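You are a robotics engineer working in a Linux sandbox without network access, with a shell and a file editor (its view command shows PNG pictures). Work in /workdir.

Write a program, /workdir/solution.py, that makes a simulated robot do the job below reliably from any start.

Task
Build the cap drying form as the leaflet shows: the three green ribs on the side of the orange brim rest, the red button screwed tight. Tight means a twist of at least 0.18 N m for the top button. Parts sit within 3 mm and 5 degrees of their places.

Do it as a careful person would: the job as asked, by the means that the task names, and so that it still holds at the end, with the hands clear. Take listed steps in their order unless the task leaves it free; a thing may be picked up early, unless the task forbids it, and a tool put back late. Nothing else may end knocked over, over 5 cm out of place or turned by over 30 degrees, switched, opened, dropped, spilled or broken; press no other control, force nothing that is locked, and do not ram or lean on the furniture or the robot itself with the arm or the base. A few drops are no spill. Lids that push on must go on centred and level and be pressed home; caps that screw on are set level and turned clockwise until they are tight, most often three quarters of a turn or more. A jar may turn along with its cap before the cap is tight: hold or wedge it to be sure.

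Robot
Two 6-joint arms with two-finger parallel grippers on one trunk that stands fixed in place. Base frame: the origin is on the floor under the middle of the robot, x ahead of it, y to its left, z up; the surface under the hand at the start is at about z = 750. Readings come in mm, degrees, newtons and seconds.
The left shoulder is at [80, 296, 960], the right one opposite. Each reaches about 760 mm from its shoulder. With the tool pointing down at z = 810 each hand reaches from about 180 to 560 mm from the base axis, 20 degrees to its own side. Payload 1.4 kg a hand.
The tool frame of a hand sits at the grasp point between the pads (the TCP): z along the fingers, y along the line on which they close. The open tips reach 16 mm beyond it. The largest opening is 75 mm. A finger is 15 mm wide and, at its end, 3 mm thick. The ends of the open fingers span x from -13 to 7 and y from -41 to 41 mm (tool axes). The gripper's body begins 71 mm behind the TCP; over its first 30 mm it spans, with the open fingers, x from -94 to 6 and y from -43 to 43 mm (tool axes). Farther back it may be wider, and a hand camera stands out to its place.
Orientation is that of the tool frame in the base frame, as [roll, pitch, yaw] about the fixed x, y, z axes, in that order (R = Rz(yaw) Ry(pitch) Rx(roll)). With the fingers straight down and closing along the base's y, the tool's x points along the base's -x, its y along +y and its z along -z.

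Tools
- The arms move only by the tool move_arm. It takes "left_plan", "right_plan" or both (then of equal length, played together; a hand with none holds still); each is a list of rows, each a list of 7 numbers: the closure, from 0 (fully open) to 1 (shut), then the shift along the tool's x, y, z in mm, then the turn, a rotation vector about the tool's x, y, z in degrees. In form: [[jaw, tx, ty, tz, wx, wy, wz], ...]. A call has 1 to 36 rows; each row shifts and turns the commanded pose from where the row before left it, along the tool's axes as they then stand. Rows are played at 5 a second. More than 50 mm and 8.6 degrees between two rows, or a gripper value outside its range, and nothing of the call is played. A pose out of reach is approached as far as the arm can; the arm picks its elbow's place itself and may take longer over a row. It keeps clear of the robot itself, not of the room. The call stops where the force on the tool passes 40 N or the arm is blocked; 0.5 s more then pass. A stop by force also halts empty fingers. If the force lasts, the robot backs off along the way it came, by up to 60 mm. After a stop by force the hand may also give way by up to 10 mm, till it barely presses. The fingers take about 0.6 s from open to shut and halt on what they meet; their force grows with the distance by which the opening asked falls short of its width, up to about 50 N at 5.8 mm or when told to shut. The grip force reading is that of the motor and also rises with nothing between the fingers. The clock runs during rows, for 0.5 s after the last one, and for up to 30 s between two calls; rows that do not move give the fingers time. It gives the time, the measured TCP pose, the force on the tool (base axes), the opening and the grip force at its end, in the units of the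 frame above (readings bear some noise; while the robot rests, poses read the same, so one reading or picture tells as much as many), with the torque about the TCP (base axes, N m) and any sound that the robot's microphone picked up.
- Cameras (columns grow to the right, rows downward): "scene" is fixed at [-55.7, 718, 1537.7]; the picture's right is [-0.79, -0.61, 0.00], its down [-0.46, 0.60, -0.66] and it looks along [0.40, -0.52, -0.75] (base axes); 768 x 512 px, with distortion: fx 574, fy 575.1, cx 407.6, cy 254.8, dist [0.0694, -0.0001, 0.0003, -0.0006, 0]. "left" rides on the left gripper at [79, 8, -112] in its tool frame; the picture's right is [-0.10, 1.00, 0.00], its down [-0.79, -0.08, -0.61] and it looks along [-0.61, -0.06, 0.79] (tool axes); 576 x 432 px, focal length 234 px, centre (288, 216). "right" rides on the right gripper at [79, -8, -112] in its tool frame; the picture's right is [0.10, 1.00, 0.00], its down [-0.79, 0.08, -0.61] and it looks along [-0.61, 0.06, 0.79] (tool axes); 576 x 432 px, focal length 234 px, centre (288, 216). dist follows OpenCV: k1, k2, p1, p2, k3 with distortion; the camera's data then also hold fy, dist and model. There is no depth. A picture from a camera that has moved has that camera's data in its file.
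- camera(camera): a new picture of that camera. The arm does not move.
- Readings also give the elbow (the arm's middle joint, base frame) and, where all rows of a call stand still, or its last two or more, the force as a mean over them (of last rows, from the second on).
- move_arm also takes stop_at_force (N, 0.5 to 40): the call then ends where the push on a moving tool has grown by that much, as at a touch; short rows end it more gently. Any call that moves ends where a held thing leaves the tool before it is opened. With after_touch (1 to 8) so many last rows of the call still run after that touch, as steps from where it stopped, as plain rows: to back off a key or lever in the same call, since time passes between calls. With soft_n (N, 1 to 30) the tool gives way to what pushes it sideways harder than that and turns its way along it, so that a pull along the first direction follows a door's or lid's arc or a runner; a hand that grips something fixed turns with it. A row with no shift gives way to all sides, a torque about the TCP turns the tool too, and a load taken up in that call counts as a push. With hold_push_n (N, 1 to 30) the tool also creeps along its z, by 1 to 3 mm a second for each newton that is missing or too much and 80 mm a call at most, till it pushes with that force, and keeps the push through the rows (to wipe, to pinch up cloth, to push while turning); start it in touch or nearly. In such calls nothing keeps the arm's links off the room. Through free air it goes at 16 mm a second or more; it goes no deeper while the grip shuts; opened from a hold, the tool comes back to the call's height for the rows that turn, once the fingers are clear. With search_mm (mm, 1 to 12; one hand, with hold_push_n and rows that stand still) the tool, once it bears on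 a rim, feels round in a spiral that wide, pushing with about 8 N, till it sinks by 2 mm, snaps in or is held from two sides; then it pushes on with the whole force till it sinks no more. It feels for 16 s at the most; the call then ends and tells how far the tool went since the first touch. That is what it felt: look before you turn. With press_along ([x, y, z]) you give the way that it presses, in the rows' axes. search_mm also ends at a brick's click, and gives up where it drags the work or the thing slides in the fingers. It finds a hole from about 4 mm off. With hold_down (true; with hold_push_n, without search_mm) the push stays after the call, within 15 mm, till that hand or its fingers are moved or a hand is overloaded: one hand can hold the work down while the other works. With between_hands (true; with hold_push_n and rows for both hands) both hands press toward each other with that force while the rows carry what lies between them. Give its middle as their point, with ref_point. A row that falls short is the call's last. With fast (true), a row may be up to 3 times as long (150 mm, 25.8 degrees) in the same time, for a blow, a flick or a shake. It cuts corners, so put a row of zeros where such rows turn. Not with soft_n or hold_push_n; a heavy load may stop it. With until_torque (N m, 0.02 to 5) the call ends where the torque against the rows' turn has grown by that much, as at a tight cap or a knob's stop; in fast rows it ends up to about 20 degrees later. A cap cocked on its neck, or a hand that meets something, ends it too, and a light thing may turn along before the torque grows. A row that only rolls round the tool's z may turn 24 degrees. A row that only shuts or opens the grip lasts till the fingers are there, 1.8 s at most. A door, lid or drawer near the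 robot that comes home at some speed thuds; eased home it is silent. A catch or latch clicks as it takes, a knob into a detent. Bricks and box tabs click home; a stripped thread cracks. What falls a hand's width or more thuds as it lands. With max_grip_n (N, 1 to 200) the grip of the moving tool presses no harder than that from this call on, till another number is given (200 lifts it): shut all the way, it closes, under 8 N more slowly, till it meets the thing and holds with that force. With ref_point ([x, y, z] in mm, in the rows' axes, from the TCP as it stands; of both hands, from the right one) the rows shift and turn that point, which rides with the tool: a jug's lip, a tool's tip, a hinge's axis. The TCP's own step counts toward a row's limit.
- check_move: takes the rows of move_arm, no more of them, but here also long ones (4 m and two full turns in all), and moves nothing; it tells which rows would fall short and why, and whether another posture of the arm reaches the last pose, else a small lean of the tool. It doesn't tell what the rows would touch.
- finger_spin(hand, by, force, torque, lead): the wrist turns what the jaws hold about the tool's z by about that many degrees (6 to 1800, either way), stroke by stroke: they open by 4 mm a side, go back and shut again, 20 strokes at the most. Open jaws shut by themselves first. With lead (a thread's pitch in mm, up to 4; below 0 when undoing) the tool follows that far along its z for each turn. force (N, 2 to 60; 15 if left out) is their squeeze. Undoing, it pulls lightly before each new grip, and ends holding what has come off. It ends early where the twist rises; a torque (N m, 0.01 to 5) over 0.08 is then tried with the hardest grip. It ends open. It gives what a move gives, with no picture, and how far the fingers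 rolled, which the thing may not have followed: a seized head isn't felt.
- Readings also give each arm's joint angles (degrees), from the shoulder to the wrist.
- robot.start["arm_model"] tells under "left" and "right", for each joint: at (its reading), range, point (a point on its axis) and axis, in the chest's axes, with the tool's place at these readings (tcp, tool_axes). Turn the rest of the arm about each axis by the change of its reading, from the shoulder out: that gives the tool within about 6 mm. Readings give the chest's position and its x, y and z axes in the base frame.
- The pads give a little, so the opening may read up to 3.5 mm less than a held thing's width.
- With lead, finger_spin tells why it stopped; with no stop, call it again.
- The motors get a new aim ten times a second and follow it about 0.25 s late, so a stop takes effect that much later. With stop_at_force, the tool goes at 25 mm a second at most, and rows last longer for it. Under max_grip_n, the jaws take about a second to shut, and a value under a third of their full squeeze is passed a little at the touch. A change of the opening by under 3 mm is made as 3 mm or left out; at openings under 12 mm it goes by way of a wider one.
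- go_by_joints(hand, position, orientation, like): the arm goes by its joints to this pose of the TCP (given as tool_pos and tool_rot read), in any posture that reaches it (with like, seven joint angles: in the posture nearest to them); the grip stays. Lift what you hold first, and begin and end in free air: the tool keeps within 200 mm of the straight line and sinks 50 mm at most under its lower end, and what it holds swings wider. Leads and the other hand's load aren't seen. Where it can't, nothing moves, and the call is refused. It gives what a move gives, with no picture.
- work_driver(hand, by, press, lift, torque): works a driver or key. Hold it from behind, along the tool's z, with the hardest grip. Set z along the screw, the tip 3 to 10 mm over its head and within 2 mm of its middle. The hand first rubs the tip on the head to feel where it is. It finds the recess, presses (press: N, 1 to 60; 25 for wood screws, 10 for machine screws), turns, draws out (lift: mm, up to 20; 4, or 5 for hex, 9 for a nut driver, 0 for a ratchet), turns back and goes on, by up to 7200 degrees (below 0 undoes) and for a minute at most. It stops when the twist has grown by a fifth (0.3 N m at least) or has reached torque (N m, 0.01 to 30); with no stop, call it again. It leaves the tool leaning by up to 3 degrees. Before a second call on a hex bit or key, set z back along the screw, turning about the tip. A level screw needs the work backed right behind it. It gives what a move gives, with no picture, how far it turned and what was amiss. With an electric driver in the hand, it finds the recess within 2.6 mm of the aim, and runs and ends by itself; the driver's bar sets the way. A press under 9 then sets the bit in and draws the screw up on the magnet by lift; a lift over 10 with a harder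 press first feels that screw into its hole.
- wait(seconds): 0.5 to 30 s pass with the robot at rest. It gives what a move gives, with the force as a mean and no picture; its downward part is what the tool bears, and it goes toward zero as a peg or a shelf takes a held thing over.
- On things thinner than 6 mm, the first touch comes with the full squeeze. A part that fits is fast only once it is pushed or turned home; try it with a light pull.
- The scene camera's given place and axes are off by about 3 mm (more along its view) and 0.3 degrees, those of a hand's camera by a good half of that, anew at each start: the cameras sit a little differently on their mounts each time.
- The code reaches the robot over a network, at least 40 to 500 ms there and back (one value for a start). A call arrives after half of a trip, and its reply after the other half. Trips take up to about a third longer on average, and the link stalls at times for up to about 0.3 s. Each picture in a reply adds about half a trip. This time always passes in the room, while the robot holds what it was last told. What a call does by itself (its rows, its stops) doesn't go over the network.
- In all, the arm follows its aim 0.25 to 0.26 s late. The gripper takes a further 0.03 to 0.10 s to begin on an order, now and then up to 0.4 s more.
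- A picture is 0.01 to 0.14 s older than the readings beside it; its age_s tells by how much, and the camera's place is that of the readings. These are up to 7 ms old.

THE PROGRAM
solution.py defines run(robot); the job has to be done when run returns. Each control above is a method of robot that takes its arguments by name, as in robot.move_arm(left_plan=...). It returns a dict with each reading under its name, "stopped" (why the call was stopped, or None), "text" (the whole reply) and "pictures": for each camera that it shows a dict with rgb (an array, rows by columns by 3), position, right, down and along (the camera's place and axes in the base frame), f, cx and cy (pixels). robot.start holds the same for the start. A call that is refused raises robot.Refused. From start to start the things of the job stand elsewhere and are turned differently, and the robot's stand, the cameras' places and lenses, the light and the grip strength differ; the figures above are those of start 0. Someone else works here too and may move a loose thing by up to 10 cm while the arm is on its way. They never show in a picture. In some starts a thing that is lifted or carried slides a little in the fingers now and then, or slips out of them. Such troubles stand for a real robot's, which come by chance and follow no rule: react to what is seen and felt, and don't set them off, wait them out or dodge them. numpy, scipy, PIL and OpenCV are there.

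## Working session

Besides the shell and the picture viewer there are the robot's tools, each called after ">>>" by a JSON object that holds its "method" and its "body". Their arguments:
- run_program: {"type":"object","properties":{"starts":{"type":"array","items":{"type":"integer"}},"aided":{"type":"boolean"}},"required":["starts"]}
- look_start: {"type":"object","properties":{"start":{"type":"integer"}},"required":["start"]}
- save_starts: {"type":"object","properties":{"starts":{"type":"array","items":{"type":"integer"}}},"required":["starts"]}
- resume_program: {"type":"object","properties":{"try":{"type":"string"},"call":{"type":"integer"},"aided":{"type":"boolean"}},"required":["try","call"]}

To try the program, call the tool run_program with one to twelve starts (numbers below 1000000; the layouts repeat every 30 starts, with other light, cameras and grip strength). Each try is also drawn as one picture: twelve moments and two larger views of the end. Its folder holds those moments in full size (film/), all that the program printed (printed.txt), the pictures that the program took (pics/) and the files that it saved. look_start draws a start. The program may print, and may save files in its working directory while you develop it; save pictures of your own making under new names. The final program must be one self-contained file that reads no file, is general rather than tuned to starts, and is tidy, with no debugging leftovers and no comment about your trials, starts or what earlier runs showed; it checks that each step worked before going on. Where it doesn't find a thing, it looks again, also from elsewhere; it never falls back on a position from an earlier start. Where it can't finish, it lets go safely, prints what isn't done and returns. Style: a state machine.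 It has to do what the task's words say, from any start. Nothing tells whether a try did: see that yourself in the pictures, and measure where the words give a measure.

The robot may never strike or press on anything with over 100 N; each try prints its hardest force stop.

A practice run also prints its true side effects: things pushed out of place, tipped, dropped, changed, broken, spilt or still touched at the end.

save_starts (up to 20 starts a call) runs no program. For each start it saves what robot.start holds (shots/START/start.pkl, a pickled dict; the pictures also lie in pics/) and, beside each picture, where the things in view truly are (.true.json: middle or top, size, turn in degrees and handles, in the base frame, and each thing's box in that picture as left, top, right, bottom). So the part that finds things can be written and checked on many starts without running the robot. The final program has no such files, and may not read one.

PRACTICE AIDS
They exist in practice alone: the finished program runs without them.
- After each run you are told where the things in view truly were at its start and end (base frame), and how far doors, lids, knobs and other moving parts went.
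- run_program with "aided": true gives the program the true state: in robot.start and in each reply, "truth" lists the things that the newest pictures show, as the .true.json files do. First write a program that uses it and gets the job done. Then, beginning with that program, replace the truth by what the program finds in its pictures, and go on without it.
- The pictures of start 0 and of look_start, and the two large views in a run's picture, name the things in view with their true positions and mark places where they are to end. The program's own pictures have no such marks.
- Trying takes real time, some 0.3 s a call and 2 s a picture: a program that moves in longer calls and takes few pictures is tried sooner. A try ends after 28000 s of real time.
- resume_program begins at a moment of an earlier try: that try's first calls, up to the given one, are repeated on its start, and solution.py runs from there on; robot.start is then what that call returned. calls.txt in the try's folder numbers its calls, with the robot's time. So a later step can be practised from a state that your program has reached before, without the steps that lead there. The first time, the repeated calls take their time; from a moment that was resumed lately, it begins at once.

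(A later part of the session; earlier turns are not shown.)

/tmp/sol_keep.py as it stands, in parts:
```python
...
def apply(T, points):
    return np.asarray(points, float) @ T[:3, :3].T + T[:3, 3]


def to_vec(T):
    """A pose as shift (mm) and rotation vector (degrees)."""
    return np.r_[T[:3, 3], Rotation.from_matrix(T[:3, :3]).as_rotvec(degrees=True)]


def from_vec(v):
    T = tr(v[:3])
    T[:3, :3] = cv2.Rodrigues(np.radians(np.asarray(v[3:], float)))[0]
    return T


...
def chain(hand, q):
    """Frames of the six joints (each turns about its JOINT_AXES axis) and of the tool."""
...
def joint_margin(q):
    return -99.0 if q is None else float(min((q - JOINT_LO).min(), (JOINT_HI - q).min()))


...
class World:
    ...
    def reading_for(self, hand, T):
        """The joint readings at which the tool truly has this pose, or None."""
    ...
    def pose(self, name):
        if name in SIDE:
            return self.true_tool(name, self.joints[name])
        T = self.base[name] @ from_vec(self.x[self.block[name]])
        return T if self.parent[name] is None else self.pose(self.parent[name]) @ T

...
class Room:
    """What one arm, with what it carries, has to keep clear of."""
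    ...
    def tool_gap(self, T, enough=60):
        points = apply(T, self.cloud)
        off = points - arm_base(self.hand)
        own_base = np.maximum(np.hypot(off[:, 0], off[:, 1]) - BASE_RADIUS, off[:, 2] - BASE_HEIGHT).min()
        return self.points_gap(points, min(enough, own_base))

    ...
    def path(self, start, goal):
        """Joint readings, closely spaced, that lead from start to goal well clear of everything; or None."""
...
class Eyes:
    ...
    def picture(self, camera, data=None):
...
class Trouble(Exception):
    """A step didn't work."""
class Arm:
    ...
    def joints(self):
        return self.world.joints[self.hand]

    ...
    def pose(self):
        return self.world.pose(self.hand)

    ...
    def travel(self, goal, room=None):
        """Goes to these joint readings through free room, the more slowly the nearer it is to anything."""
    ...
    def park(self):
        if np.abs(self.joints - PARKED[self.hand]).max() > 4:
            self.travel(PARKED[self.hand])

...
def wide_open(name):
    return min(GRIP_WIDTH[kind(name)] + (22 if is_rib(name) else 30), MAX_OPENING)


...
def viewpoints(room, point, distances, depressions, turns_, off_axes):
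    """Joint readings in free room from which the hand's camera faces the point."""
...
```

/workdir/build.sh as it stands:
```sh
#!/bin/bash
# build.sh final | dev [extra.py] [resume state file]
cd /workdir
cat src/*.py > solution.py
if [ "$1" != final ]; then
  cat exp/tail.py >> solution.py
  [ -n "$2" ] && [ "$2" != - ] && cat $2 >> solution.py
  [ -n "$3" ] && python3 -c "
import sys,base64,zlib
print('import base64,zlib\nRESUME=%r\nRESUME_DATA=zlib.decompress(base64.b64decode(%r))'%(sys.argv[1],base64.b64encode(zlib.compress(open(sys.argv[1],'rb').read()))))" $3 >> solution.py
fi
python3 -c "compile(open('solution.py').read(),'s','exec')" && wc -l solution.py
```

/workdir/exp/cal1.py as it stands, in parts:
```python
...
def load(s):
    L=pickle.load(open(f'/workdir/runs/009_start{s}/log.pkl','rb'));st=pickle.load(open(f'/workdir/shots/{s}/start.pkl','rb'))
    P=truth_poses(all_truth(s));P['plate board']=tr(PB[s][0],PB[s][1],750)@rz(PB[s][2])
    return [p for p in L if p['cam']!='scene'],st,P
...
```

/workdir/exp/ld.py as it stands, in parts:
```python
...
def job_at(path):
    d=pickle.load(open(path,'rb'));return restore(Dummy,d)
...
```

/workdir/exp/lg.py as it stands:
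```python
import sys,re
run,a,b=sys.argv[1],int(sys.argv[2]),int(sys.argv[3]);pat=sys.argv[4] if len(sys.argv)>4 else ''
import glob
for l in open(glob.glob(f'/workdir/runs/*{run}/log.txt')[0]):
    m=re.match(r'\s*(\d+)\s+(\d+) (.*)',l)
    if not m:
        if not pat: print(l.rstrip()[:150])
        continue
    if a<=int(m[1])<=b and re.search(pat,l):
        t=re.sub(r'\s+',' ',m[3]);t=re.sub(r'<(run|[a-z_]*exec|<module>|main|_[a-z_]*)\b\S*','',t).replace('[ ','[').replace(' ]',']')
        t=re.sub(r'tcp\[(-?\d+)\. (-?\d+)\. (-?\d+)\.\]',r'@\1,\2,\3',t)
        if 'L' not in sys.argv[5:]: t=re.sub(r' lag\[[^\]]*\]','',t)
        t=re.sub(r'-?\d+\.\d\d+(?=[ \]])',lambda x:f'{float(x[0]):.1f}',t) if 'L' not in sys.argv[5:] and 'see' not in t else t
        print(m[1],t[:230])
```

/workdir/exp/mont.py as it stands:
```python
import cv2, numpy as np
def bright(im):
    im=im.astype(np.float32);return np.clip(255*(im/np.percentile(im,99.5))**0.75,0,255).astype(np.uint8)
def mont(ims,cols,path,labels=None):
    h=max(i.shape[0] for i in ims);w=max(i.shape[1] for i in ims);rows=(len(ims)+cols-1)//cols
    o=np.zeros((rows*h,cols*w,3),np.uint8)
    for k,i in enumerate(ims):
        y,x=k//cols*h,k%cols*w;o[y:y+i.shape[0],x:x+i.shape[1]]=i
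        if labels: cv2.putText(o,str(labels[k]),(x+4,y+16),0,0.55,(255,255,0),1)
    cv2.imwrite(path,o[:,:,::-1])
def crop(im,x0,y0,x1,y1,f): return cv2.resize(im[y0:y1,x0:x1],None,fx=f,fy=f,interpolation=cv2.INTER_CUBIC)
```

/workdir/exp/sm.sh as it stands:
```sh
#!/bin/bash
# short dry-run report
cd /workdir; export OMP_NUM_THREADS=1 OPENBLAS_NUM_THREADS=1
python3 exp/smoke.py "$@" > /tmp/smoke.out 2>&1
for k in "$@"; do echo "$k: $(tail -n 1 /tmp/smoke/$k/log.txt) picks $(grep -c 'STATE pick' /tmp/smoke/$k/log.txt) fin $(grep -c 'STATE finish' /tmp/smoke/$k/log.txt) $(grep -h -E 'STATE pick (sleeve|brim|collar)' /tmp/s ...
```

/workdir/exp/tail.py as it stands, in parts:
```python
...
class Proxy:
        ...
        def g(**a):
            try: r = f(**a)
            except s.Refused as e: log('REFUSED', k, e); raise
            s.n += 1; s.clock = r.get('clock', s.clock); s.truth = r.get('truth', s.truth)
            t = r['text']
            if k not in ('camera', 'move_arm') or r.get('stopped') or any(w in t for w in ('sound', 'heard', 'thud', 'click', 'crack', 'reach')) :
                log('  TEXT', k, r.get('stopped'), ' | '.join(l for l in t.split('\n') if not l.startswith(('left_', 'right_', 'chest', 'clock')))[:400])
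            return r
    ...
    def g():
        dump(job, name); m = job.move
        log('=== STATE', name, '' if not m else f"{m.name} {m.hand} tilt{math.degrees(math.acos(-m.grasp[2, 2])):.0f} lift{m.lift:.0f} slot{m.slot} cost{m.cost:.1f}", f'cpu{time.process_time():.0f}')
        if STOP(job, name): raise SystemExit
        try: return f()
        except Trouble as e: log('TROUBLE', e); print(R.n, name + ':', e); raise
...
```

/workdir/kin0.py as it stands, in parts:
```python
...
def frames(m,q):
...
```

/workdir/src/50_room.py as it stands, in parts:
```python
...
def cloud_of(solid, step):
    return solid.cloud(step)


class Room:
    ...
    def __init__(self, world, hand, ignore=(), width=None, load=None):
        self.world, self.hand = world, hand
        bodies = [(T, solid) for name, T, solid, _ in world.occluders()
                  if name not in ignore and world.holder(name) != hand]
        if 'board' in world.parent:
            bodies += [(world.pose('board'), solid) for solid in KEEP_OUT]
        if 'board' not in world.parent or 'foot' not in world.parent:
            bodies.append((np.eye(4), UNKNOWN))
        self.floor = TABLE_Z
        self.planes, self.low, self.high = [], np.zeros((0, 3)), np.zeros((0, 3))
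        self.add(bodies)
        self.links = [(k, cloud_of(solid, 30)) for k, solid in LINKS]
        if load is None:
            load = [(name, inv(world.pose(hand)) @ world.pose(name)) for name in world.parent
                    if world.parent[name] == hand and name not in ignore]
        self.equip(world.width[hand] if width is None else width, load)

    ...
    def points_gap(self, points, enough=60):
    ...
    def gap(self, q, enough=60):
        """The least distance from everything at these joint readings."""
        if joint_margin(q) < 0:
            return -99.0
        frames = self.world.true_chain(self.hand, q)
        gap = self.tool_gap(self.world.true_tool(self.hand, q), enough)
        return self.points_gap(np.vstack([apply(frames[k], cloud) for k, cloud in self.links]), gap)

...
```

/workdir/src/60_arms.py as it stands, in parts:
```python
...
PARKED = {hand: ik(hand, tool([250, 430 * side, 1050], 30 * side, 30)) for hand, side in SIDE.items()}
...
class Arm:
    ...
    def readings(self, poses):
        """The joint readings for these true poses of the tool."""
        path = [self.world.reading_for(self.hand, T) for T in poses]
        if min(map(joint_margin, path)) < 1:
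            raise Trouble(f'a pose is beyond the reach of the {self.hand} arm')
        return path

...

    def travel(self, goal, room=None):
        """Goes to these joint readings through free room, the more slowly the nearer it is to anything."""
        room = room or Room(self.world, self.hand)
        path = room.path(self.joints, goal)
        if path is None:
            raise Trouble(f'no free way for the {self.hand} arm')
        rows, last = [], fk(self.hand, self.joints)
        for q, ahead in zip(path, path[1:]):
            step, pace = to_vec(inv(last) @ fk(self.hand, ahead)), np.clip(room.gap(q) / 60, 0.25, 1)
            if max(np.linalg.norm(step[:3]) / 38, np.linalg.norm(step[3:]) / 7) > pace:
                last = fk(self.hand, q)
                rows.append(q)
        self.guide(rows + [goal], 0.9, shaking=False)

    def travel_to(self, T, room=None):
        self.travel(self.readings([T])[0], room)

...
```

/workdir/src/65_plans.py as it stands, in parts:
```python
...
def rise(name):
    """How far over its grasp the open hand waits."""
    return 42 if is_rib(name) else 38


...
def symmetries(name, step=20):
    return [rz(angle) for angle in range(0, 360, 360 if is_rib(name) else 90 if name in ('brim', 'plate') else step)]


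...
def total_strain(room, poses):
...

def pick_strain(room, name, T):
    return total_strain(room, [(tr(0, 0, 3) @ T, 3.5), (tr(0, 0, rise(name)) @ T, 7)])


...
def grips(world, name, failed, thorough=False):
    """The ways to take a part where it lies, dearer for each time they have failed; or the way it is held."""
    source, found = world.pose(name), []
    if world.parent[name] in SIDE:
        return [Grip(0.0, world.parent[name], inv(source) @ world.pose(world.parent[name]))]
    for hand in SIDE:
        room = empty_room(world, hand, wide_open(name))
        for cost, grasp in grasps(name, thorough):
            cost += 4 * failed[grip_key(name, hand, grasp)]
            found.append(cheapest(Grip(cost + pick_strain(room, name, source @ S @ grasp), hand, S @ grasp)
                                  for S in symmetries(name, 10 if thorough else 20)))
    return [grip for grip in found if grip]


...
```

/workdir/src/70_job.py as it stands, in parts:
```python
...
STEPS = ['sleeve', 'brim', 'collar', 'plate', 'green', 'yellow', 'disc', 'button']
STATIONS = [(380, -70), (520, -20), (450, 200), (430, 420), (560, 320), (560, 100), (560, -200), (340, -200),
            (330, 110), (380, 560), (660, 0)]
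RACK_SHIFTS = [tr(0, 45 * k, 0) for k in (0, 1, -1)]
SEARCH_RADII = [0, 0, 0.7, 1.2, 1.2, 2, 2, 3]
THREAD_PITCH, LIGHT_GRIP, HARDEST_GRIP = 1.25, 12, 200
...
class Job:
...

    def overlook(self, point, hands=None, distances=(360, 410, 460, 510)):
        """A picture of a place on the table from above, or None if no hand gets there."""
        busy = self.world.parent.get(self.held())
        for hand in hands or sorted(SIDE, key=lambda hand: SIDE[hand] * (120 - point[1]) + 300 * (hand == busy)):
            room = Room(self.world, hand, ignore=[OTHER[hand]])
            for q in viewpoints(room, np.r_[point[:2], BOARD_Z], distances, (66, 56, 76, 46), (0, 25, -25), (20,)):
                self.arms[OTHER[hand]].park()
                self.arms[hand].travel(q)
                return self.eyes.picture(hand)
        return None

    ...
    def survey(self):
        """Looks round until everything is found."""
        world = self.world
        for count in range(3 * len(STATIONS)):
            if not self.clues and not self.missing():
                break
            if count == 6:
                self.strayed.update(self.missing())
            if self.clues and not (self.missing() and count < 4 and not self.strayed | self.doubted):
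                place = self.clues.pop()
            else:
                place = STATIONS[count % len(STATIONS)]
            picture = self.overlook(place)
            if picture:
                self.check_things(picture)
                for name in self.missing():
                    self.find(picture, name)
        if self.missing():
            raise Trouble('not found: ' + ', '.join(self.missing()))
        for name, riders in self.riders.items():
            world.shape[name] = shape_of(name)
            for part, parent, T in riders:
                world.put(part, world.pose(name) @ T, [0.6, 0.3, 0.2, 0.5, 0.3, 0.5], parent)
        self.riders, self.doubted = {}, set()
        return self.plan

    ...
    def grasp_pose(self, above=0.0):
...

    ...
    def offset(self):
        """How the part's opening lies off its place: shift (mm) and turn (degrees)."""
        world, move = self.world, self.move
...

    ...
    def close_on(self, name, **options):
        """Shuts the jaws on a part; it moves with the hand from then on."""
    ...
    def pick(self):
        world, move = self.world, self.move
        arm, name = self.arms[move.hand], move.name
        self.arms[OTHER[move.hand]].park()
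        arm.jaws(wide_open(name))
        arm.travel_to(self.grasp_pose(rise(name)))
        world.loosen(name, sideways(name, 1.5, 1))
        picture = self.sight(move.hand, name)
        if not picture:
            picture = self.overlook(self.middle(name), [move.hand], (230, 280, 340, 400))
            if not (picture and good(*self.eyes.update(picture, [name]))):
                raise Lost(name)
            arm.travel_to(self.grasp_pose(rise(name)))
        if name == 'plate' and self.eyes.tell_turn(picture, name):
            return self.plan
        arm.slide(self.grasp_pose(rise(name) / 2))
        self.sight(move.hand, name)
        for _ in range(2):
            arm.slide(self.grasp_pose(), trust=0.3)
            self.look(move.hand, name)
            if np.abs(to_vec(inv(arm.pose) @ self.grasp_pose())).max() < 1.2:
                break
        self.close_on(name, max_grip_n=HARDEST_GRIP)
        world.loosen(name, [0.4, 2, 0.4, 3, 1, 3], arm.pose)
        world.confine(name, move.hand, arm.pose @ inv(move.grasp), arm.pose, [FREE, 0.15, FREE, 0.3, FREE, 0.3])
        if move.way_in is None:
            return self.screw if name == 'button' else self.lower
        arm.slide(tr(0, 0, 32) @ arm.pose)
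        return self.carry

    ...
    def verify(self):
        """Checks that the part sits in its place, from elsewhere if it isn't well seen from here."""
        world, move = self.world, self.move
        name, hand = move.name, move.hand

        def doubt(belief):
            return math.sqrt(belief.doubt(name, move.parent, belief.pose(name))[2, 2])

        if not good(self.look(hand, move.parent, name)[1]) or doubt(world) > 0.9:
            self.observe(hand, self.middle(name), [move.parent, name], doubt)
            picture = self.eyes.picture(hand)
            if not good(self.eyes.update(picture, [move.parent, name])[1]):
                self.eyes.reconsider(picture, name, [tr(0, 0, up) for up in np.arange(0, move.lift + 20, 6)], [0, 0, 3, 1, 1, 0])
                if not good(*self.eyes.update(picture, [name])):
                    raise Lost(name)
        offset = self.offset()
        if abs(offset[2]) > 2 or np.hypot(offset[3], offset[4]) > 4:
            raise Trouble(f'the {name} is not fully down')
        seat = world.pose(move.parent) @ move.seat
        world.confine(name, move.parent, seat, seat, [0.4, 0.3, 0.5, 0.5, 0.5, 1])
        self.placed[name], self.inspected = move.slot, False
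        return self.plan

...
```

```bash
cd /workdir && export OMP_NUM_THREADS=1 OPENBLAS_NUM_THREADS=1; python3 - <<'E'
p='/workdir/src/50_room.py';s=open(p).read()
s=s.replace("self.links = [(k, cloud_of(solid, 30)) for k, solid in LINKS]","self.links = [(k, cloud_of(solid, 30 if k == 1 else 9)) for k, solid in LINKS]")
s=s.replace("""        return self.points_gap(np.vstack([apply(frames[k], cloud) for k, cloud in self.links]), gap)""","""        for k, cloud in self.links:
            gap = self.points_gap(apply(frames[k], cloud), gap)
        return gap""")
open(p,'w').write(s)
p='/workdir/src/65_plans.py';s=open(p).read()
s=s.replace("""def pick_strain(room, name, T):
    return total_strain(room, [(tr(0, 0, 3) @ T, 3.5), (tr(0, 0, rise(name)) @ T, 7)])""","""def pick_strain(room, name, T, need=8):
    return total_strain(room, [(tr(0, 0, 3) @ T, min(need, 3.5)), (tr(0, 0, rise(name)) @ T, need)])""")
s=s.replace("pick_strain(room, name, source @ S @ grasp), hand, S @ grasp)\n                                  for S in symmetries(name, 10 if thorough else 20)))","pick_strain(room, name, source @ S @ grasp, need), hand, S @ grasp)\n                                  for S in symmetries(name, step)))")
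s=s.replace("    source, found = world.pose(name), []\n","    source, found, (step, need) = world.pose(name), [], (10, 2) if thorough else (20, 8)\n")
open(p,'w').write(s)
p='/workdir/src/70_job.py';s=open(p).read()
a=s.index("STATIONS = ");b=s.index("RACK_SHIFTS")
s=s[:a]+'''STATIONS = [(380, -70), (520, -20), (450, 200), (430, 420), (260, 360), (560, 320), (560, 100), (560, -200), (340, -200),
            (330, 110), (240, 500), (240, 220), (380, 560), (660, 0), (230, 0)]
'''+s[b:]
s=s.replace("""    def overlook(self, point, hands=None, distances=(360, 410, 460, 510)):""","""    def overlook(self, point, hands=None, distances=(360, 410, 460, 510, 300)):""")
s=s.replace("""            for q in viewpoints(room, np.r_[point[:2], BOARD_Z], distances, (66, 56, 76, 46), (0, 25, -25), (20,)):
                self.arms[OTHER[hand]].park()
                self.arms[hand].travel(q)
                return self.eyes.picture(hand)""","""            for q in itertools.chain(*(viewpoints(room, np.r_[point[:2], BOARD_Z], distances, depressions, turns_, (20,))
                                       for depressions, turns_ in OVERLOOKS)):
                self.arms[OTHER[hand]].park()
                self.arms[hand].travel(q)
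                return self.eyes.picture(hand)""")
s=s.replace("RACK_SHIFTS = ","OVERLOOKS = [((66, 56, 76, 46), (0, 25, -25)), ((76, 86, 96), (0, 25, -25, 60, -60))]  # camera's dips and turns\nRACK_SHIFTS = ")
s=s.replace("if abs(offset[2]) > 2 or np.hypot(offset[3], offset[4]) > 4:","if not -4 < offset[2] < 2 or np.hypot(offset[3], offset[4]) > 4:")
s=s.replace("""                break
        self.close_on(name, max_grip_n=HARDEST_GRIP)""","""                break
        if np.linalg.norm((arm.pose - self.grasp_pose())[:3, 3]) > 7:
            raise Trouble(f'the hand does not get down to the {name}')
        self.close_on(name, max_grip_n=HARDEST_GRIP)""")
s=s.replace("for count in range(3 * len(STATIONS)):","for count in range(2 * len(STATIONS)):")
open(p,'w').write(s)
E
sed -n '/def survey/,/return self.plan/p' src/70_job.py | head -20; ./build.sh dev; time exp/sm.sh 29 6 0 1 2 3 4 5 7 8 9 10 11 12 13 14
```

```text
    def survey(self):
        """Looks round until everything is found."""
        world = self.world
        for count in range(2 * len(STATIONS)):
            if not self.clues and not self.missing():
                break
            if count == 6:
                self.strayed.update(self.missing())
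            if self.clues and not (self.missing() and count < 4 and not self.strayed | self.doubted):
                place = self.clues.pop()
            else:
                place = STATIONS[count % len(STATIONS)]
            picture = self.overlook(place)
            if picture:
                self.check_things(picture)
                for name in self.missing():
                    self.find(picture, name)
        if self.missing():
            raise Trouble('not found: ' + ', '.join(self.missing()))
        for name, riders in self.riders.items():
2436 solution.py
29:  559  1544 END picks 17 fin 1  
6:  522  1457 END picks 15 fin 1 brim:66  
0:  515  1382 END picks 17 fin 1        1 TROUBLE no free way for the left arm 
1:  624  1750 END picks 18 fin 1 brim:66  
2:  590  1629 END picks 18 fin 1  
3:  535  1482 END picks 16 fin 1 brim:66  
4:  543  1497 END picks 16 fin 1  
5:  562  1519 END picks 18 fin 1 sleeve:67  
7:  592  1636 END picks 17 fin 1  
8:  510  1372 END picks 16 fin 1 brim:66  
9:  593  1633 END picks 18 fin 1 sleeve:67  
10:  512  1379 END picks 16 fin 1 brim:66  
11:  543  1493 END picks 17 fin 1 brim:66  
12:  517  1403 END picks 16 fin 1 brim:66        1 TROUBLE no free way for the left arm 
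13:  520  1401 END picks 16 fin 1  
14:  532  1461 END picks 16 fin 1 brim:66  
real	6m57.044s
user	13m14.301s
sys	0m9.338s
```

```bash
cd /workdir && export OMP_NUM_THREADS=1 OPENBLAS_NUM_THREADS=1; python3 - <<'E'
p='/workdir/src/70_job.py';s=open(p).read()
s=s.replace("""        world = self.world
        for count in range(2 * len(STATIONS)):""","""        world, stations = self.world, itertools.cycle(STATIONS)
        for count in range(2 * len(STATIONS)):""").replace("place = STATIONS[count % len(STATIONS)]","place = next(stations)").replace("if count == 6:","if count == 8:")
open(p,'w').write(s)
E
for k in 0 12; do grep -B3 TROUBLE /tmp/smoke/$k/log.txt | cut -c1-90; done; cat > exp/t23.py <<'E'
exec(open('/workdir/exp/ld.py').read())
J=job_at(sys.argv[1]);w=J.world;m=J.move;h=m.hand
w.joints[OTHER[h]]=PARKED[OTHER[h]];w.width[h]=wide_open(m.name)
room=Room(w,h);T=J.grasp_pose(rise(m.name));g=w.reading_for(h,T);s=w.joints[h]
print(s.round(),g.round(),T[:3,3],room.gap(s),room.gap(g),room.tool_gap(T))
for a,b in ((s,g),(s,PARKED[h]),(PARKED[h],g)):
    t=time.time();p=room.path(a,b);print(p and len(p),time.time()-t)
for d in ([0,0,20],[0,0,40],[0,0,80],[20,0,20],[40,0,40],[0,30,20],[0,-30,20]):
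    q=w.reading_for(h,tr(d)@T);print(d,round(room.gap(q),1),joint_margin(q))
E
for k in 0 12; do n=$(grep -B3 TROUBLE /tmp/smoke/$k/log.txt | grep "STATE pick" | awk '{printf "%04d",$1}'); python3 exp/t23.py /tmp/smoke/$k/st/$n.pkl; done
```

```text
  73   193 === STATE plan sleeve left tilt62 lift0 slotNone cost7.7 cpu6
  73   193 === STATE pick brim left tilt48 lift45 slotNone cost10.4 cpu6
  74   195 l pick n2 tcp[351. 267. 849.] lag[ 0.00811317 -0.0047526  -0.00268034  0.008010
  74   195 TROUBLE no free way for the left arm
 311   811 l slide<pick n16 tcp[271. -19. 863.] lag[ 0.00718854  0.00956484 -0.00251591 -0
 311   811 === STATE carry yellow 2 left tilt10 lift0 slot4 cost7.4 cpu26
 312   811 see l carry yellow 2:64 
 312   811 TROUBLE no free way for the left arm
[ 14.  -9. 172. -45. 107.   9.] [-12.  11. 139.  16. 136.  72.] [317.86 446.51 818.11] 18.989706649986402 22.599999908597624 22.59999999999991
None 0.8982586860656738
70 0.2836310863494873
24 0.04930830001831055
[0, 0, 20] 38.2 37.47085672662507
[0, 0, 40] 45.5 39.62470011221086
[0, 0, 80] 51.6 41.50063165397091
[20, 0, 20] 26.4 41.314712045236604
[40, 0, 40] 11.8 41.162630842082365
[0, 30, 20] 42.6 37.253882719062176
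[0, -30, 20] 17.4 36.91701486944564Traceback (most recent call last):
  File "/workdir/exp/t23.py", line 2, in <module>
    J=job_at(sys.argv[1]);w=J.world;m=J.move;h=m.hand
  File "<string>", line 12, in job_at
FileNotFoundError: [Errno 2] No such file or directory: '/tmp/smoke/12/st/.pkl'
```

```bash
cd /workdir && export OMP_NUM_THREADS=1 OPENBLAS_NUM_THREADS=1; python3 - <<'E'
p='/workdir/src/60_arms.py';s=open(p).read()
s=s.replace("""        path = room.path(self.joints, goal)
        if path is None:
            raise Trouble(f'no free way for the {self.hand} arm')
        rows, last = [], fk(self.hand, self.joints)""","""        legs = [room.path(self.joints, goal)]
        if not all(legs):
            legs = [room.path(self.joints, PARKED[self.hand]), room.path(PARKED[self.hand], goal)]
        if not all(legs):
            raise Trouble(f'no free way for the {self.hand} arm')
        path, rows, last = sum(legs, []), [], fk(self.hand, self.joints)""")
s=s.replace("""    def travel(self, goal, room=None):""","""    def travel(self, goal):""").replace("room = room or Room(self.world, self.hand)","room = Room(self.world, self.hand)").replace("""    def travel_to(self, T, room=None):
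        self.travel(self.readings([T])[0], room)""","""    def travel_to(self, T):
        self.travel(self.readings([T])[0])""")
open(p,'w').write(s)
E
grep -n "travel(.*room\|travel_to(.*room" src/*.py; ./build.sh dev; time exp/sm.sh 0 12 15 16 17 18 19 20 21 22 23 24 25 26 27 28
```

```text
2438 solution.py
0:  514  1381 END picks 16 fin 1  
12:  512  1376 END picks 16 fin 1 brim:66  
15:  535  1463 END picks 16 fin 1  
16:  541  1497 END picks 16 fin 1  
17:  522  1409 END picks 16 fin 1 sleeve:67  
18:  496  1344 END picks 15 fin 1  
19:  540  1461 END picks 17 fin 1 brim:66  
20:  574  1587 END picks 17 fin 1  
21:  574  1593 END picks 17 fin 1  
22:  538  1481 END picks 16 fin 1  
23:  497  1340 END picks 15 fin 1  
24:  594  1646 END picks 18 fin 1  
25:  528  1457 END picks 16 fin 1  
26:  518  1393 END picks 16 fin 1  
27:  531  1460 END picks 16 fin 1  
28:  534  1483 END picks 16 fin 1  
real	6m37.207s
user	12m19.996s
sys	0m12.532s
```

```bash
cd /workdir && cat > exp/slip.py <<'E'
exec(open('/workdir/exp/ld.py').read())
# in-hand changes of the believed pose of held parts
for d in sorted(glob.glob(f'/workdir/runs/{sys.argv[1]}_start*')):
    last={};out=[]
    for f in sorted(glob.glob(d+'/w/*.pkl')):
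        w=pickle.load(open(f,'rb'))['world'];now={}
        for n,p in w['parent'].items():
            if p in SIDE:
                now[n]=w['base'][n]@from_vec(w['x'][w['block'][n]])
                if n in last:
                    v=to_vec(inv(last[n])@now[n])
                    if not PERIOD.get(n,360): v[5]=0
                    if np.abs(v[:3]).max()>2 or np.abs(v[3:]).max()>2.5: out.append(f"{f[-8:-4]} {n} {v.round(0).astype(int)}")
        last=now
    print(d[-12:],'; '.join(out))
E
python3 exp/slip.py 016;python3 exp/slip.py 018; for d in runs/018_start*; do echo $d; grep -E "tighten" $d/log.txt | grep -o "M[-0-9.]*" | tail -7 | tr '\n' ' '; grep -c "STATE regrip" $d/log.txt; done
```

```text
s/016_start0 0319 yellow 5 [-2  0 -1  0  0  0]; 0491 yellow 1 [-2  0  2  0  1  0]; 0524 yellow 4 [-2  0  2  0  1  0]; 0525 yellow 4 [ 0  0 -2  0 -1  0]
/016_start13 0160 plate [-1  0 -4  0  1  0]; 0309 yellow 1 [-3  0  2  0  0  0]; 0589 button [-4  3  1  1  1  0]
s/016_start4 0229 green 3 [-2  0  2  0  1  0]; 0534 yellow 3 [-2  0 -2  0  0  0]; 0853 button [ 0 -2  0 -3  0  0]
s/016_start5 0167 plate [-1  0 -3  0  1  0]; 0171 plate [ 0  0 -3  0  0  0]; 0201 green 3 [-1  0  2  0  0  0]; 0311 green 1 [  8   0 -16   0  -5   0]; 0312 green 1 [-4  0  1  0  2  0]; 0391 yellow 4 [ 2  0 -4  0 -3  0]; 0392 yellow 4 [ 2  0 -3  0 -1  0]; 0572 button [ 0  0 -3  0  0  0]
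s/016_start7 0241 green 3 [-2  0  2  0  2  0]; 0242 green 3 [ 0  0 -2  0 -2  0]; 0567 yellow 3 [ 0  0 -3  0 -2  0]; 0603 yellow 1 [-2  0  2  0  2  0]
s/016_start8 0091 brim [-1  0  0  0  3  0]; 0233 green 2 [ 2  0 -1  0 -1  0]; 0413 yellow 5 [-2  0 -1  0  1  0]; 0443 yellow 3 [ 1  0 -3  0 -2  0]; 0472 yellow 1 [ 1  0 -2  0 -2  0]
/018_start36 0229 green 3 [-4  0  2  0  3  0]; 0230 green 3 [ 2  0 -3  0 -2  0]
/018_start39 0252 green 3 [-3  0  2  0  2  0]; 0253 green 3 [ 2  0 -2  0 -2  0]; 0615 yellow 2 [-2  0  0  0  1  0]
/018_start41 0218 green 3 [-3 -1  0  0  0  0]; 0221 green 3 [-3  0  1  0  1  0]; 0401 yellow 5 [-3  0 -2  0  0  0]; 0546 yellow 4 [-4  0 -3  0  0  0]; 0584 yellow 3 [-3  0 -1  0  0  0]
/018_start59 0590 yellow 4 [-3  0  2  0  2  0]; 0591 yellow 4 [ 3  0 -3  0 -2  0]
runs/018_start36
M0.23 M0.11 M0.24 M0.27 M0.32 M0.4 M0.53 15
runs/018_start39
M0.09 M0.11 M0.18 M0.28 M0.28 M0.38 M0.48 17
runs/018_start41
M0.05 M0.11 M0.21 M0.26 M0.28 M0.38 M0.42 22
runs/018_start59
M0.18 M0.14 M0.19 M0.14 M0.35 M0.42 M0.5 17
```

>>> {"method": "run_program", "body": {"starts": [31,32,40,42,49,54], "aided": true}}

```text
start 31: the program ran to its end; ended at 2791 s after 983 calls; force stops 0; side effects: none; picture: runs/020_start31/film.png
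truly, at the start (base frame, mm): form foot middle [480.0, 56.0, 864.0], turned 16.0 degrees; long sleeve middle [592.0, -176.0, 783.0], turned 48.0 degrees; brim rest middle [335.0, 284.0, 775.0], turned -178.0 degrees; short collar middle [542.0, -251.0, 766.0], turned -96.0 degrees; band plate middle [504.0, 288.0, 776.0], turned -88.0 degrees; crown disc middle [501.0, -87.0, 763.0], turned 16.0 degrees; green rib middle [318.0, -119.0, 811.0], turned -90.0 degrees; green rib middle [363.0, -119.0, 811.0], turned -90.0 degrees; green rib middle [408.0, -119.0, 811.0], turned -90.0 degrees; yellow rib middle [453.0, -119.0, 811.0], turned -90.0 degrees; yellow rib middle [318.0, -219.0, 811.0], turned -90.0 degrees; yellow rib middle [363.0, -219.0, 811.0], turned -90.0 degrees; yellow rib middle [408.0, -219.0, 811.0], turned -90.0 degrees; yellow rib middle [453.0, -219.0, 811.0], turned -90.0 degrees; top button middle [603.0, -252.0, 767.0], turned -90.0 degrees; rib board middle [460.0, -170.0, 760.0], turned -90.0 degrees
truly, at the end (base frame, mm): form foot middle [361.0, 76.0, 864.0], turned 51.0 degrees; long sleeve middle [361.0, 76.0, 791.0], turned 65.0 degrees; brim rest middle [313.0, 115.0, 832.0], turned -129.0 degrees; band plate middle [361.0, 76.0, 872.0], turned -129.0 degrees; crown disc middle [361.0, 76.0, 964.0], turned 168.0 degrees; green rib middle [308.0, 71.0, 906.0], turned -174.0 degrees; green rib middle [355.0, 129.0, 906.0], turned 96.0 degrees; green rib middle [319.0, 110.0, 906.0], turned 141.0 degrees; yellow rib middle [401.0, 43.0, 907.0], turned -39.0 degrees; yellow rib middle [413.0, 82.0, 907.0], turned 6.0 degrees; yellow rib middle [327.0, 36.0, 906.0], turned -129.0 degrees; yellow rib middle [393.0, 118.0, 906.0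], turned 50.0 degrees; top button middle [361.0, 76.0, 978.0], turned 32.0 degrees; plate board middle [435.0, 286.0, 754.0], turned -88.0 degrees; cap brush middle [559.0, -378.0, 766.0], turned -62.0 degrees; rib board middle [459.0, -170.0, 760.0], turned -90.0 degrees
124 pick: the collar is not where it was
The form is built.
end at call 983 clock 2790.7 cpu 112

start 32: the program ran to its end; ended at 2477 s after 992 calls; force stops 0; side effects: none; picture: runs/020_start32/film.png
truly, at the start (base frame, mm): form foot middle [475.0, 77.0, 864.0], turned -89.0 degrees; long sleeve middle [571.0, -213.0, 783.0], turned -146.0 degrees; brim rest middle [444.0, 306.0, 775.0], turned 179.0 degrees; short collar middle [633.0, -95.0, 766.0], turned 146.0 degrees; band plate middle [613.0, 303.0, 776.0], turned -91.0 degrees; crown disc middle [630.0, -190.0, 763.0], turned -92.0 degrees; green rib middle [387.0, -101.0, 811.0], turned -92.0 degrees; green rib middle [432.0, -103.0, 811.0], turned -92.0 degrees; green rib middle [477.0, -105.0, 811.0], turned -92.0 degrees; yellow rib middle [521.0, -106.0, 811.0], turned -92.0 degrees; yellow rib middle [383.0, -201.0, 811.0], turned -92.0 degrees; yellow rib middle [428.0, -203.0, 811.0], turned -92.0 degrees; yellow rib middle [473.0, -204.0, 811.0], turned -92.0 degrees; yellow rib middle [518.0, -206.0, 811.0], turned -92.0 degrees; top button middle [666.0, -245.0, 767.0], turned -92.0 degrees; rib board middle [527.0, -158.0, 760.0], turned -92.0 degrees
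truly, at the end (base frame, mm): form foot middle [428.0, 63.0, 864.0], turned -124.0 degrees; brim rest middle [461.0, 115.0, 833.0], turned 147.0 degrees; band plate middle [428.0, 63.0, 872.0], turned -124.0 degrees; crown disc middle [427.0, 63.0, 964.0], turned -147.0 degrees; green rib middle [480.0, 74.0, 906.0], turned 12.0 degrees; green rib middle [418.0, 115.0, 906.0], turned 101.0 degrees; green rib middle [457.0, 108.0, 906.0], turned 57.0 degrees; yellow rib middle [399.0, 20.0, 907.0], turned -124.0 degrees; yellow rib middle [376.0, 54.0, 907.0], turned -169.0 degrees; yellow rib middle [384.0, 93.0, 906.0], turned 146.0 degrees; yellow rib middle [472.0, 35.0, 906.0], turned -34.0 degrees; yellow rib middle [439.0, 12.0, 907.0], turned -79.0 degrees; top button middle [428.0, 63.0, 978.0], turned -35.0 degrees; plate board middle [544.0, 304.0, 754.0], turned -91.0 degrees
375 insert: the green 1 does not go on
The form is built.
end at call 992 clock 2476.6 cpu 118

start 40: the program ran to its end; ended at 2333 s after 1003 calls; force stops 0; side effects: none; picture: runs/020_start40/film.png
truly, at the start (base frame, mm): form foot middle [509.0, 208.0, 864.0], turned 57.0 degrees; long sleeve middle [608.0, -54.0, 783.0], turned -21.0 degrees; brim rest middle [326.0, 565.0, 775.0], turned 32.0 degrees; short collar middle [581.0, -106.0, 766.0], turned -155.0 degrees; band plate middle [533.0, 469.0, 776.0], turned -89.0 degrees; crown disc middle [529.0, 10.0, 763.0], turned 163.0 degrees; green rib middle [318.0, 31.0, 811.0], turned -90.0 degrees; green rib middle [363.0, 31.0, 811.0], turned -90.0 degrees; green rib middle [408.0, 31.0, 811.0], turned -90.0 degrees; yellow rib middle [453.0, 31.0, 811.0], turned -90.0 degrees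; yellow rib middle [318.0, -69.0, 811.0], turned -90.0 degrees; yellow rib middle [363.0, -69.0, 811.0], turned -90.0 degrees; yellow rib middle [408.0, -69.0, 811.0], turned -90.0 degrees; yellow rib middle [453.0, -69.0, 811.0], turned -90.0 degrees; top button middle [491.0, -106.0, 767.0], turned 156.0 degrees; rib board middle [460.0, -20.0, 760.0], turned -90.0 degrees
truly, at the end (base frame, mm): form foot middle [388.0, 230.0, 864.0], turned 76.0 degrees; long sleeve middle [388.0, 231.0, 791.0], turned 14.0 degrees; brim rest middle [372.0, 171.0, 832.0], turned -15.0 degrees; band plate middle [388.0, 230.0, 872.0], turned -104.0 degrees; crown disc middle [388.0, 230.0, 964.0], turned 140.0 degrees; green rib middle [415.0, 185.0, 906.0], turned -58.0 degrees; green rib middle [375.0, 179.0, 906.0], turned -103.0 degrees; green rib middle [342.0, 202.0, 906.0], turned -149.0 degrees; yellow rib middle [400.0, 281.0, 907.0], turned 76.0 degrees; yellow rib middle [360.0, 275.0, 907.0], turned 121.0 degrees; yellow rib middle [336.0, 243.0, 906.0], turned 166.0 degrees; yellow rib middle [439.0, 218.0, 906.0], turned -14.0 degrees; top button middle [388.0, 230.0, 978.0], turned 154.0 degrees; plate board middle [464.0, 468.0, 754.0], turned -89.0 degrees; lint roller middle [565.0, -458.0, 776.0], turned 82.0 degrees; lint roller roll middle [572.0, -407.0, 776.0], turned to 0.0 degrees (shut 0.0, open 360.0)
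truly, parts that move: lint roller roll turns from 0 (shut) to 360 (open) degrees: 0 at the start, 0 to 0 on the way, 0 at the end
72 lower: the sleeve sticks on its way down
200 carry: the left arm was stopped: stopped in row 6 (left hand): the held thing left the tool; the commanded pose is now the measured one
985 plan: no way to bring the yellow part to its place
988 plan: no way to bring the yellow part to its place
990 plan: no way to bring the yellow part to its place
992 plan: no way to bring the yellow part to its place
994 plan: no way to bring the yellow part to its place
996 plan: no way to bring the yellow part to its place
998 plan: no way to bring the yellow part to its place
1000 plan: no way to bring the yellow part to its place
1002 plan: no way to bring the yellow part to its place
Stopped: no way to bring the yellow part to its place. Not done: yellow
end at call 1003 clock 2333.3 cpu 105

start 42: the program ran to its end; ended at 914 s after 308 calls; force stops 0; side effects: none; picture: runs/020_start42/film.png
truly, at the start (base frame, mm): form foot middle [373.0, 254.0, 864.0], turned 91.0 degrees; long sleeve middle [479.0, 85.0, 783.0], turned -131.0 degrees; brim rest middle [311.0, 442.0, 775.0], turned -180.0 degrees; short collar middle [554.0, 100.0, 766.0], turned -109.0 degrees; band plate middle [470.0, 505.0, 776.0], turned -90.0 degrees; crown disc middle [485.0, 1.0, 763.0], turned -24.0 degrees; green rib middle [267.0, 85.0, 811.0], turned -88.0 degrees; green rib middle [312.0, 87.0, 811.0], turned -88.0 degrees; green rib middle [357.0, 89.0, 811.0], turned -88.0 degrees; yellow rib middle [402.0, 90.0, 811.0], turned -88.0 degrees; yellow rib middle [271.0, -14.0, 811.0], turned -88.0 degrees; yellow rib middle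 [316.0, -13.0, 811.0], turned -88.0 degrees; yellow rib middle [361.0, -11.0, 811.0], turned -88.0 degrees; yellow rib middle [406.0, -10.0, 811.0], turned -88.0 degrees; top button middle [556.0, -1.0, 767.0], turned -175.0 degrees; rib board middle [411.0, 39.0, 760.0], turned -88.0 degrees
truly, at the end (base frame, mm): form foot middle [368.0, 260.0, 864.0], turned 84.0 degrees; long sleeve middle [368.0, 259.0, 791.0], turned -59.0 degrees; brim rest middle [429.0, 254.0, 832.0], turned 85.0 degrees; band plate middle [368.0, 260.0, 872.0], turned -96.0 degrees; crown disc middle [485.0, 2.0, 763.0], turned -24.0 degrees; green rib middle [311.0, 148.0, 759.0], turned -105.0 degrees; green rib middle [410.0, 293.0, 905.0], turned 39.0 degrees; green rib middle [421.0, 255.0, 905.0], turned -6.0 degrees; yellow rib middle [402.0, 90.0, 811.0], turned -88.0 degrees; yellow rib middle [271.0, -14.0, 811.0], turned -88.0 degrees; yellow rib middle [316.0, -13.0, 811.0], turned -88.0 degrees; yellow rib middle [360.0, -11.0, 811.0], turned -88.0 degrees; yellow rib middle [405.0, -10.0, 811.0], turned -88.0 degrees; top button middle [556.0, -1.0, 767.0], turned -175.0 degrees; plate board middle [401.0, 505.0, 754.0], turned -90.0 degrees; lint roller middle [515.0, -408.0, 776.0], turned 82.0 degrees
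242 carry: the left arm was stopped: stopped in row 5 (left hand): the held thing left the tool; the commanded pose is now the measured one
293 plan: no way to bring the green part to its place
295 plan: no way to bring the green part to its place
297 plan: no way to bring the green part to its place
299 plan: no way to bring the green part to its place
301 plan: no way to bring the green part to its place
303 plan: no way to bring the green part to its place
305 plan: no way to bring the green part to its place
307 plan: no way to bring the green part to its place
Stopped: no way to bring the green part to its place. Not done: green, yellow, disc, button
end at call 308 clock 914.2 cpu 60

start 49: the program ran to its end; ended at 2147 s after 957 calls; force stops 0; side effects: none; picture: runs/020_start49/film.png
truly, at the start (base frame, mm): form foot middle [481.0, 114.0, 864.0], turned 77.0 degrees; long sleeve middle [441.0, -105.0, 783.0], turned -141.0 degrees; brim rest middle [308.0, 364.0, 775.0], turned -180.0 degrees; short collar middle [502.0, -84.0, 766.0], turned -69.0 degrees; band plate middle [477.0, 364.0, 776.0], turned -90.0 degrees; crown disc middle [512.0, -144.0, 763.0], turned -92.0 degrees; green rib middle [268.0, -57.0, 811.0], turned -92.0 degrees; green rib middle [313.0, -59.0, 811.0], turned -92.0 degrees; green rib middle [358.0, -60.0, 811.0], turned -92.0 degrees; yellow rib middle [403.0, -61.0, 811.0], turned -92.0 degrees; yellow rib middle [265.0, -157.0, 811.0], turned -92.0 degrees; yellow rib middle [310.0, -158.0, 811.0], turned -92.0 degrees; yellow rib middle [355.0, -160.0, 811.0], turned -92.0 degrees; yellow rib middle [400.0, -161.0, 811.0], turned -92.0 degrees; top button middle [549.0, -199.0, 767.0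], turned -92.0 degrees; rib board middle [408.0, -113.0, 760.0], turned -92.0 degrees
truly, at the end (base frame, mm): form foot middle [350.0, 119.0, 864.0], turned 59.0 degrees; brim rest middle [297.0, 151.0, 832.0], turned -121.0 degrees; band plate middle [350.0, 120.0, 872.0], turned -121.0 degrees; crown disc middle [350.0, 120.0, 964.0], turned -96.0 degrees; green rib middle [298.0, 108.0, 906.0], turned -166.0 degrees; green rib middle [305.0, 147.0, 906.0], turned 149.0 degrees; green rib middle [337.0, 171.0, 906.0], turned 104.0 degrees; yellow rib middle [377.0, 165.0, 907.0], turned 59.0 degrees; yellow rib middle [394.0, 93.0, 907.0], turned -31.0 degrees; yellow rib middle [400.0, 132.0, 907.0], turned 14.0 degrees; yellow rib middle [362.0, 69.0, 906.0], turned -76.0 degrees; yellow rib middle [322.0, 75.0, 906.0], turned -121.0 degrees; top button middle [350.0, 119.0, 978.0], turned -36.0 degrees; plate board middle [408.0, 363.0, 754.0], turned -90.0 degrees; lint roller roll middle [522.0, -507.0, 776.0], turned to 0.0 degrees (shut 0.0, open 360.0); cap brush middle [509.0, -328.0, 766.0], turned -62.0 degrees
truly, parts that move: lint roller roll turns from 0 (shut) to 360 (open) degrees: 0 at the start, 0 to 0 on the way, 0 at the end
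The form is built.
end at call 957 clock 2147.0 cpu 93

start 54: the program ran to its end; ended at 2671 s after 986 calls; force stops 0; side effects: none; picture: runs/020_start54/film.png
truly, at the start (base frame, mm): form foot middle [453.0, 52.0, 864.0], turned 107.0 degrees; long sleeve middle [494.0, -162.0, 783.0], turned -80.0 degrees; brim rest middle [366.0, 255.0, 775.0], turned 98.0 degrees; short collar middle [603.0, -144.0, 766.0], turned -90.0 degrees; band plate middle [555.0, 303.0, 776.0], turned -90.0 degrees; crown disc middle [605.0, -219.0, 763.0], turned -58.0 degrees; green rib middle [318.0, -119.0, 811.0], turned -90.0 degrees; green rib middle [363.0, -119.0, 811.0], turned -90.0 degrees; green rib middle [408.0, -119.0, 811.0], turned -90.0 degrees; yellow rib middle [453.0, -119.0, 811.0], turned -90.0 degrees; yellow rib middle [318.0, -219.0, 811.0], turned -90.0 degrees; yellow rib middle [363.0, -219.0, 811.0], turned -90.0 degrees; yellow rib middle [408.0, -219.0, 811.0], turned -90.0 degrees; yellow rib middle [453.0, -219.0, 811.0], turned -90.0 degrees; top button middle [549.0, -109.0, 767.0], turned 12.0 degrees; rib board middle [460.0, -170.0, 760.0], turned -90.0 degrees
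truly, at the end (base frame, mm): form foot middle [349.0, 69.0, 864.0], turned 141.0 degrees; long sleeve middle [349.0, 69.0, 791.0], turned -7.0 degrees; brim rest middle [387.0, 117.0, 833.0], turned 141.0 degrees; band plate middle [349.0, 70.0, 872.0], turned -129.0 degrees; crown disc middle [349.0, 69.0, 964.0], turned -108.0 degrees; green rib middle [382.0, 111.0, 906.0], turned 51.0 degrees; green rib middle [402.0, 76.0, 906.0], turned 6.0 degrees; green rib middle [344.0, 122.0, 906.0], turned 96.0 degrees; yellow rib middle [316.0, 29.0, 907.0], turned -129.0 degrees; yellow rib middle [297.0, 64.0, 907.0], turned -174.0 degrees; yellow rib middle [308.0, 103.0, 906.0], turned 141.0 degrees; top button middle [349.0, 69.0, 978.0], turned 34.0 degrees; plate board middle [486.0, 303.0, 754.0], turned -90.0 degrees; cap brush middle [559.0, -378.0, 766.0], turned -62.0 degrees; box lid middle [613.0, 558.0, 850.0], turned -88.0 degrees; lint roller roll middle [572.0, -557.0, 776.0], turned to 0.0 degrees (shut 0.0, open 360.0)
truly, parts that move: lint roller roll turns from 0 (shut) to 360 (open) degrees: 0 at the start, 0 to 0 on the way, 0 at the end
221 pick: the green 3 is not where it was
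The form is built.
end at call 986 clock 2670.8 cpu 102
```

```bash
cd /workdir; python3 exp/lg.py 020_start40 192 262 'STATE|TROUBLE|found|TEXT|carry|survey' | cut -c1-170 | head -70; echo; python3 exp/lg.py 020_start42 234 293 'STATE|TROUBLE|found|TEXT|carry' | cut -c1-200 | head -40
```

```text
198 === STATE carry plate left tilt48 lift0 slotNone cost6.8 cpu34
199 see l carry plate:0.88/1.2/340 
200  TEXT move_arm stopped in row 6 (left hand): the held thing left the tool; the commanded pose is now the measured one left joints allow a turn about the tool's z of: 
200 l travel<carry n31 @530,472,924 F[-0.3 -0.7 -1.9] w0.0 stopped in row 6 (left hand): the held thing left the tool; the commanded pose is now the measured one
200 TROUBLE the left arm was stopped: stopped in row 6 (left hand): the held thing left the tool; the commanded pose is now the measured one
200 === STATE recover plate left tilt48 lift0 slotNone cost6.8 cpu34
201 === STATE survey plate left tilt48 lift0 slotNone cost6.8 cpu34
203 see l check_things<survey board:- 
203 see l check_things<survey foot:- 
203 see l check_things<survey disc:- 
203 see l check_things<survey button:- 
203  found plate 0.9 [527. 466. 757.] 1
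205 see l check_things<survey board:- 
205 see l check_things<survey plate:0.87/0.3/324 
205 see l check_things<survey foot:0.97/1.2/27 
205 see l check_things<survey disc:- 
205 see l check_things<survey button:- 
205 === STATE plan plate left tilt48 lift0 slotNone cost6.8 cpu36
205 === STATE pick plate left tilt54 lift0 slotNone cost6.9 cpu36
216 === STATE carry plate left tilt54 lift0 slotNone cost6.9 cpu36
217 see l carry plate:0.81/0.7/322 
218 l travel<carry n30 @383,234,1024 F[0.1 0.6 -1.3] w29.7 rel[-3.2 0.1 139.8 -0.1 0.5 0.0] 
218 === STATE align plate left tilt54 lift0 slotNone cost6.9 cpu37
235 === STATE insert plate left tilt54 lift0 slotNone cost6.9 cpu39
237 === STATE lower plate left tilt54 lift0 slotNone cost6.9 cpu39
240 === STATE release plate left tilt54 lift0 slotNone cost6.9 cpu39
244 === STATE verify plate left tilt54 lift0 slotNone cost6.9 cpu39
245 === STATE plan plate left tilt54 lift0 slotNone cost6.9 cpu39
245 === STATE pick green 3 right tilt40 lift0 slot5 cost8.8 cpu40
256 === STATE carry green 3 right tilt40 lift0 slot5 cost8.8 cpu41
257 see r carry green 3:- 
259 r travel<carry n38 @330,192,966 F[-0.7 -1.5 -0.7] w5.0 rel[14.0 -1.0 39.6 -0.4 0.2 0.2] 
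259 === STATE align green 3 right tilt40 lift0 slot5 cost8.8 cpu41

240 === STATE carry green 1 left tilt10 lift0 slot7 cost7.2 cpu38
241 see l carry green 1:0.82/1.5/66 
242  TEXT move_arm stopped in row 5 (left hand): the held thing left the tool; the commanded pose is now the measured one left joints allow a turn about the tool's z of: [80.0, -160.0] | stopped in ro
242 l travel<carry n26 @265,83,932 F[0. 0.5 -1.9] w0.0 stopped in row 5 (left hand): the held thing left the tool; the commanded pose is now the measured one
242 TROUBLE the left arm was stopped: stopped in row 5 (left hand): the held thing left the tool; the commanded pose is now the measured one
242 === STATE recover green 1 left tilt10 lift0 slot7 cost7.2 cpu38
243 === STATE survey green 1 left tilt10 lift0 slot7 cost7.2 cpu38
280  found green 1 0.8 [476. 654. 768.] -16
290  found green 1 0.8 [288. 217. 743.] -110
293 === STATE plan green 1 left tilt10 lift0 slot7 cost7.2 cpu50
293 TROUBLE no way to bring the green part to its place
293 === STATE recover cpu51
293 === STATE survey cpu51
```

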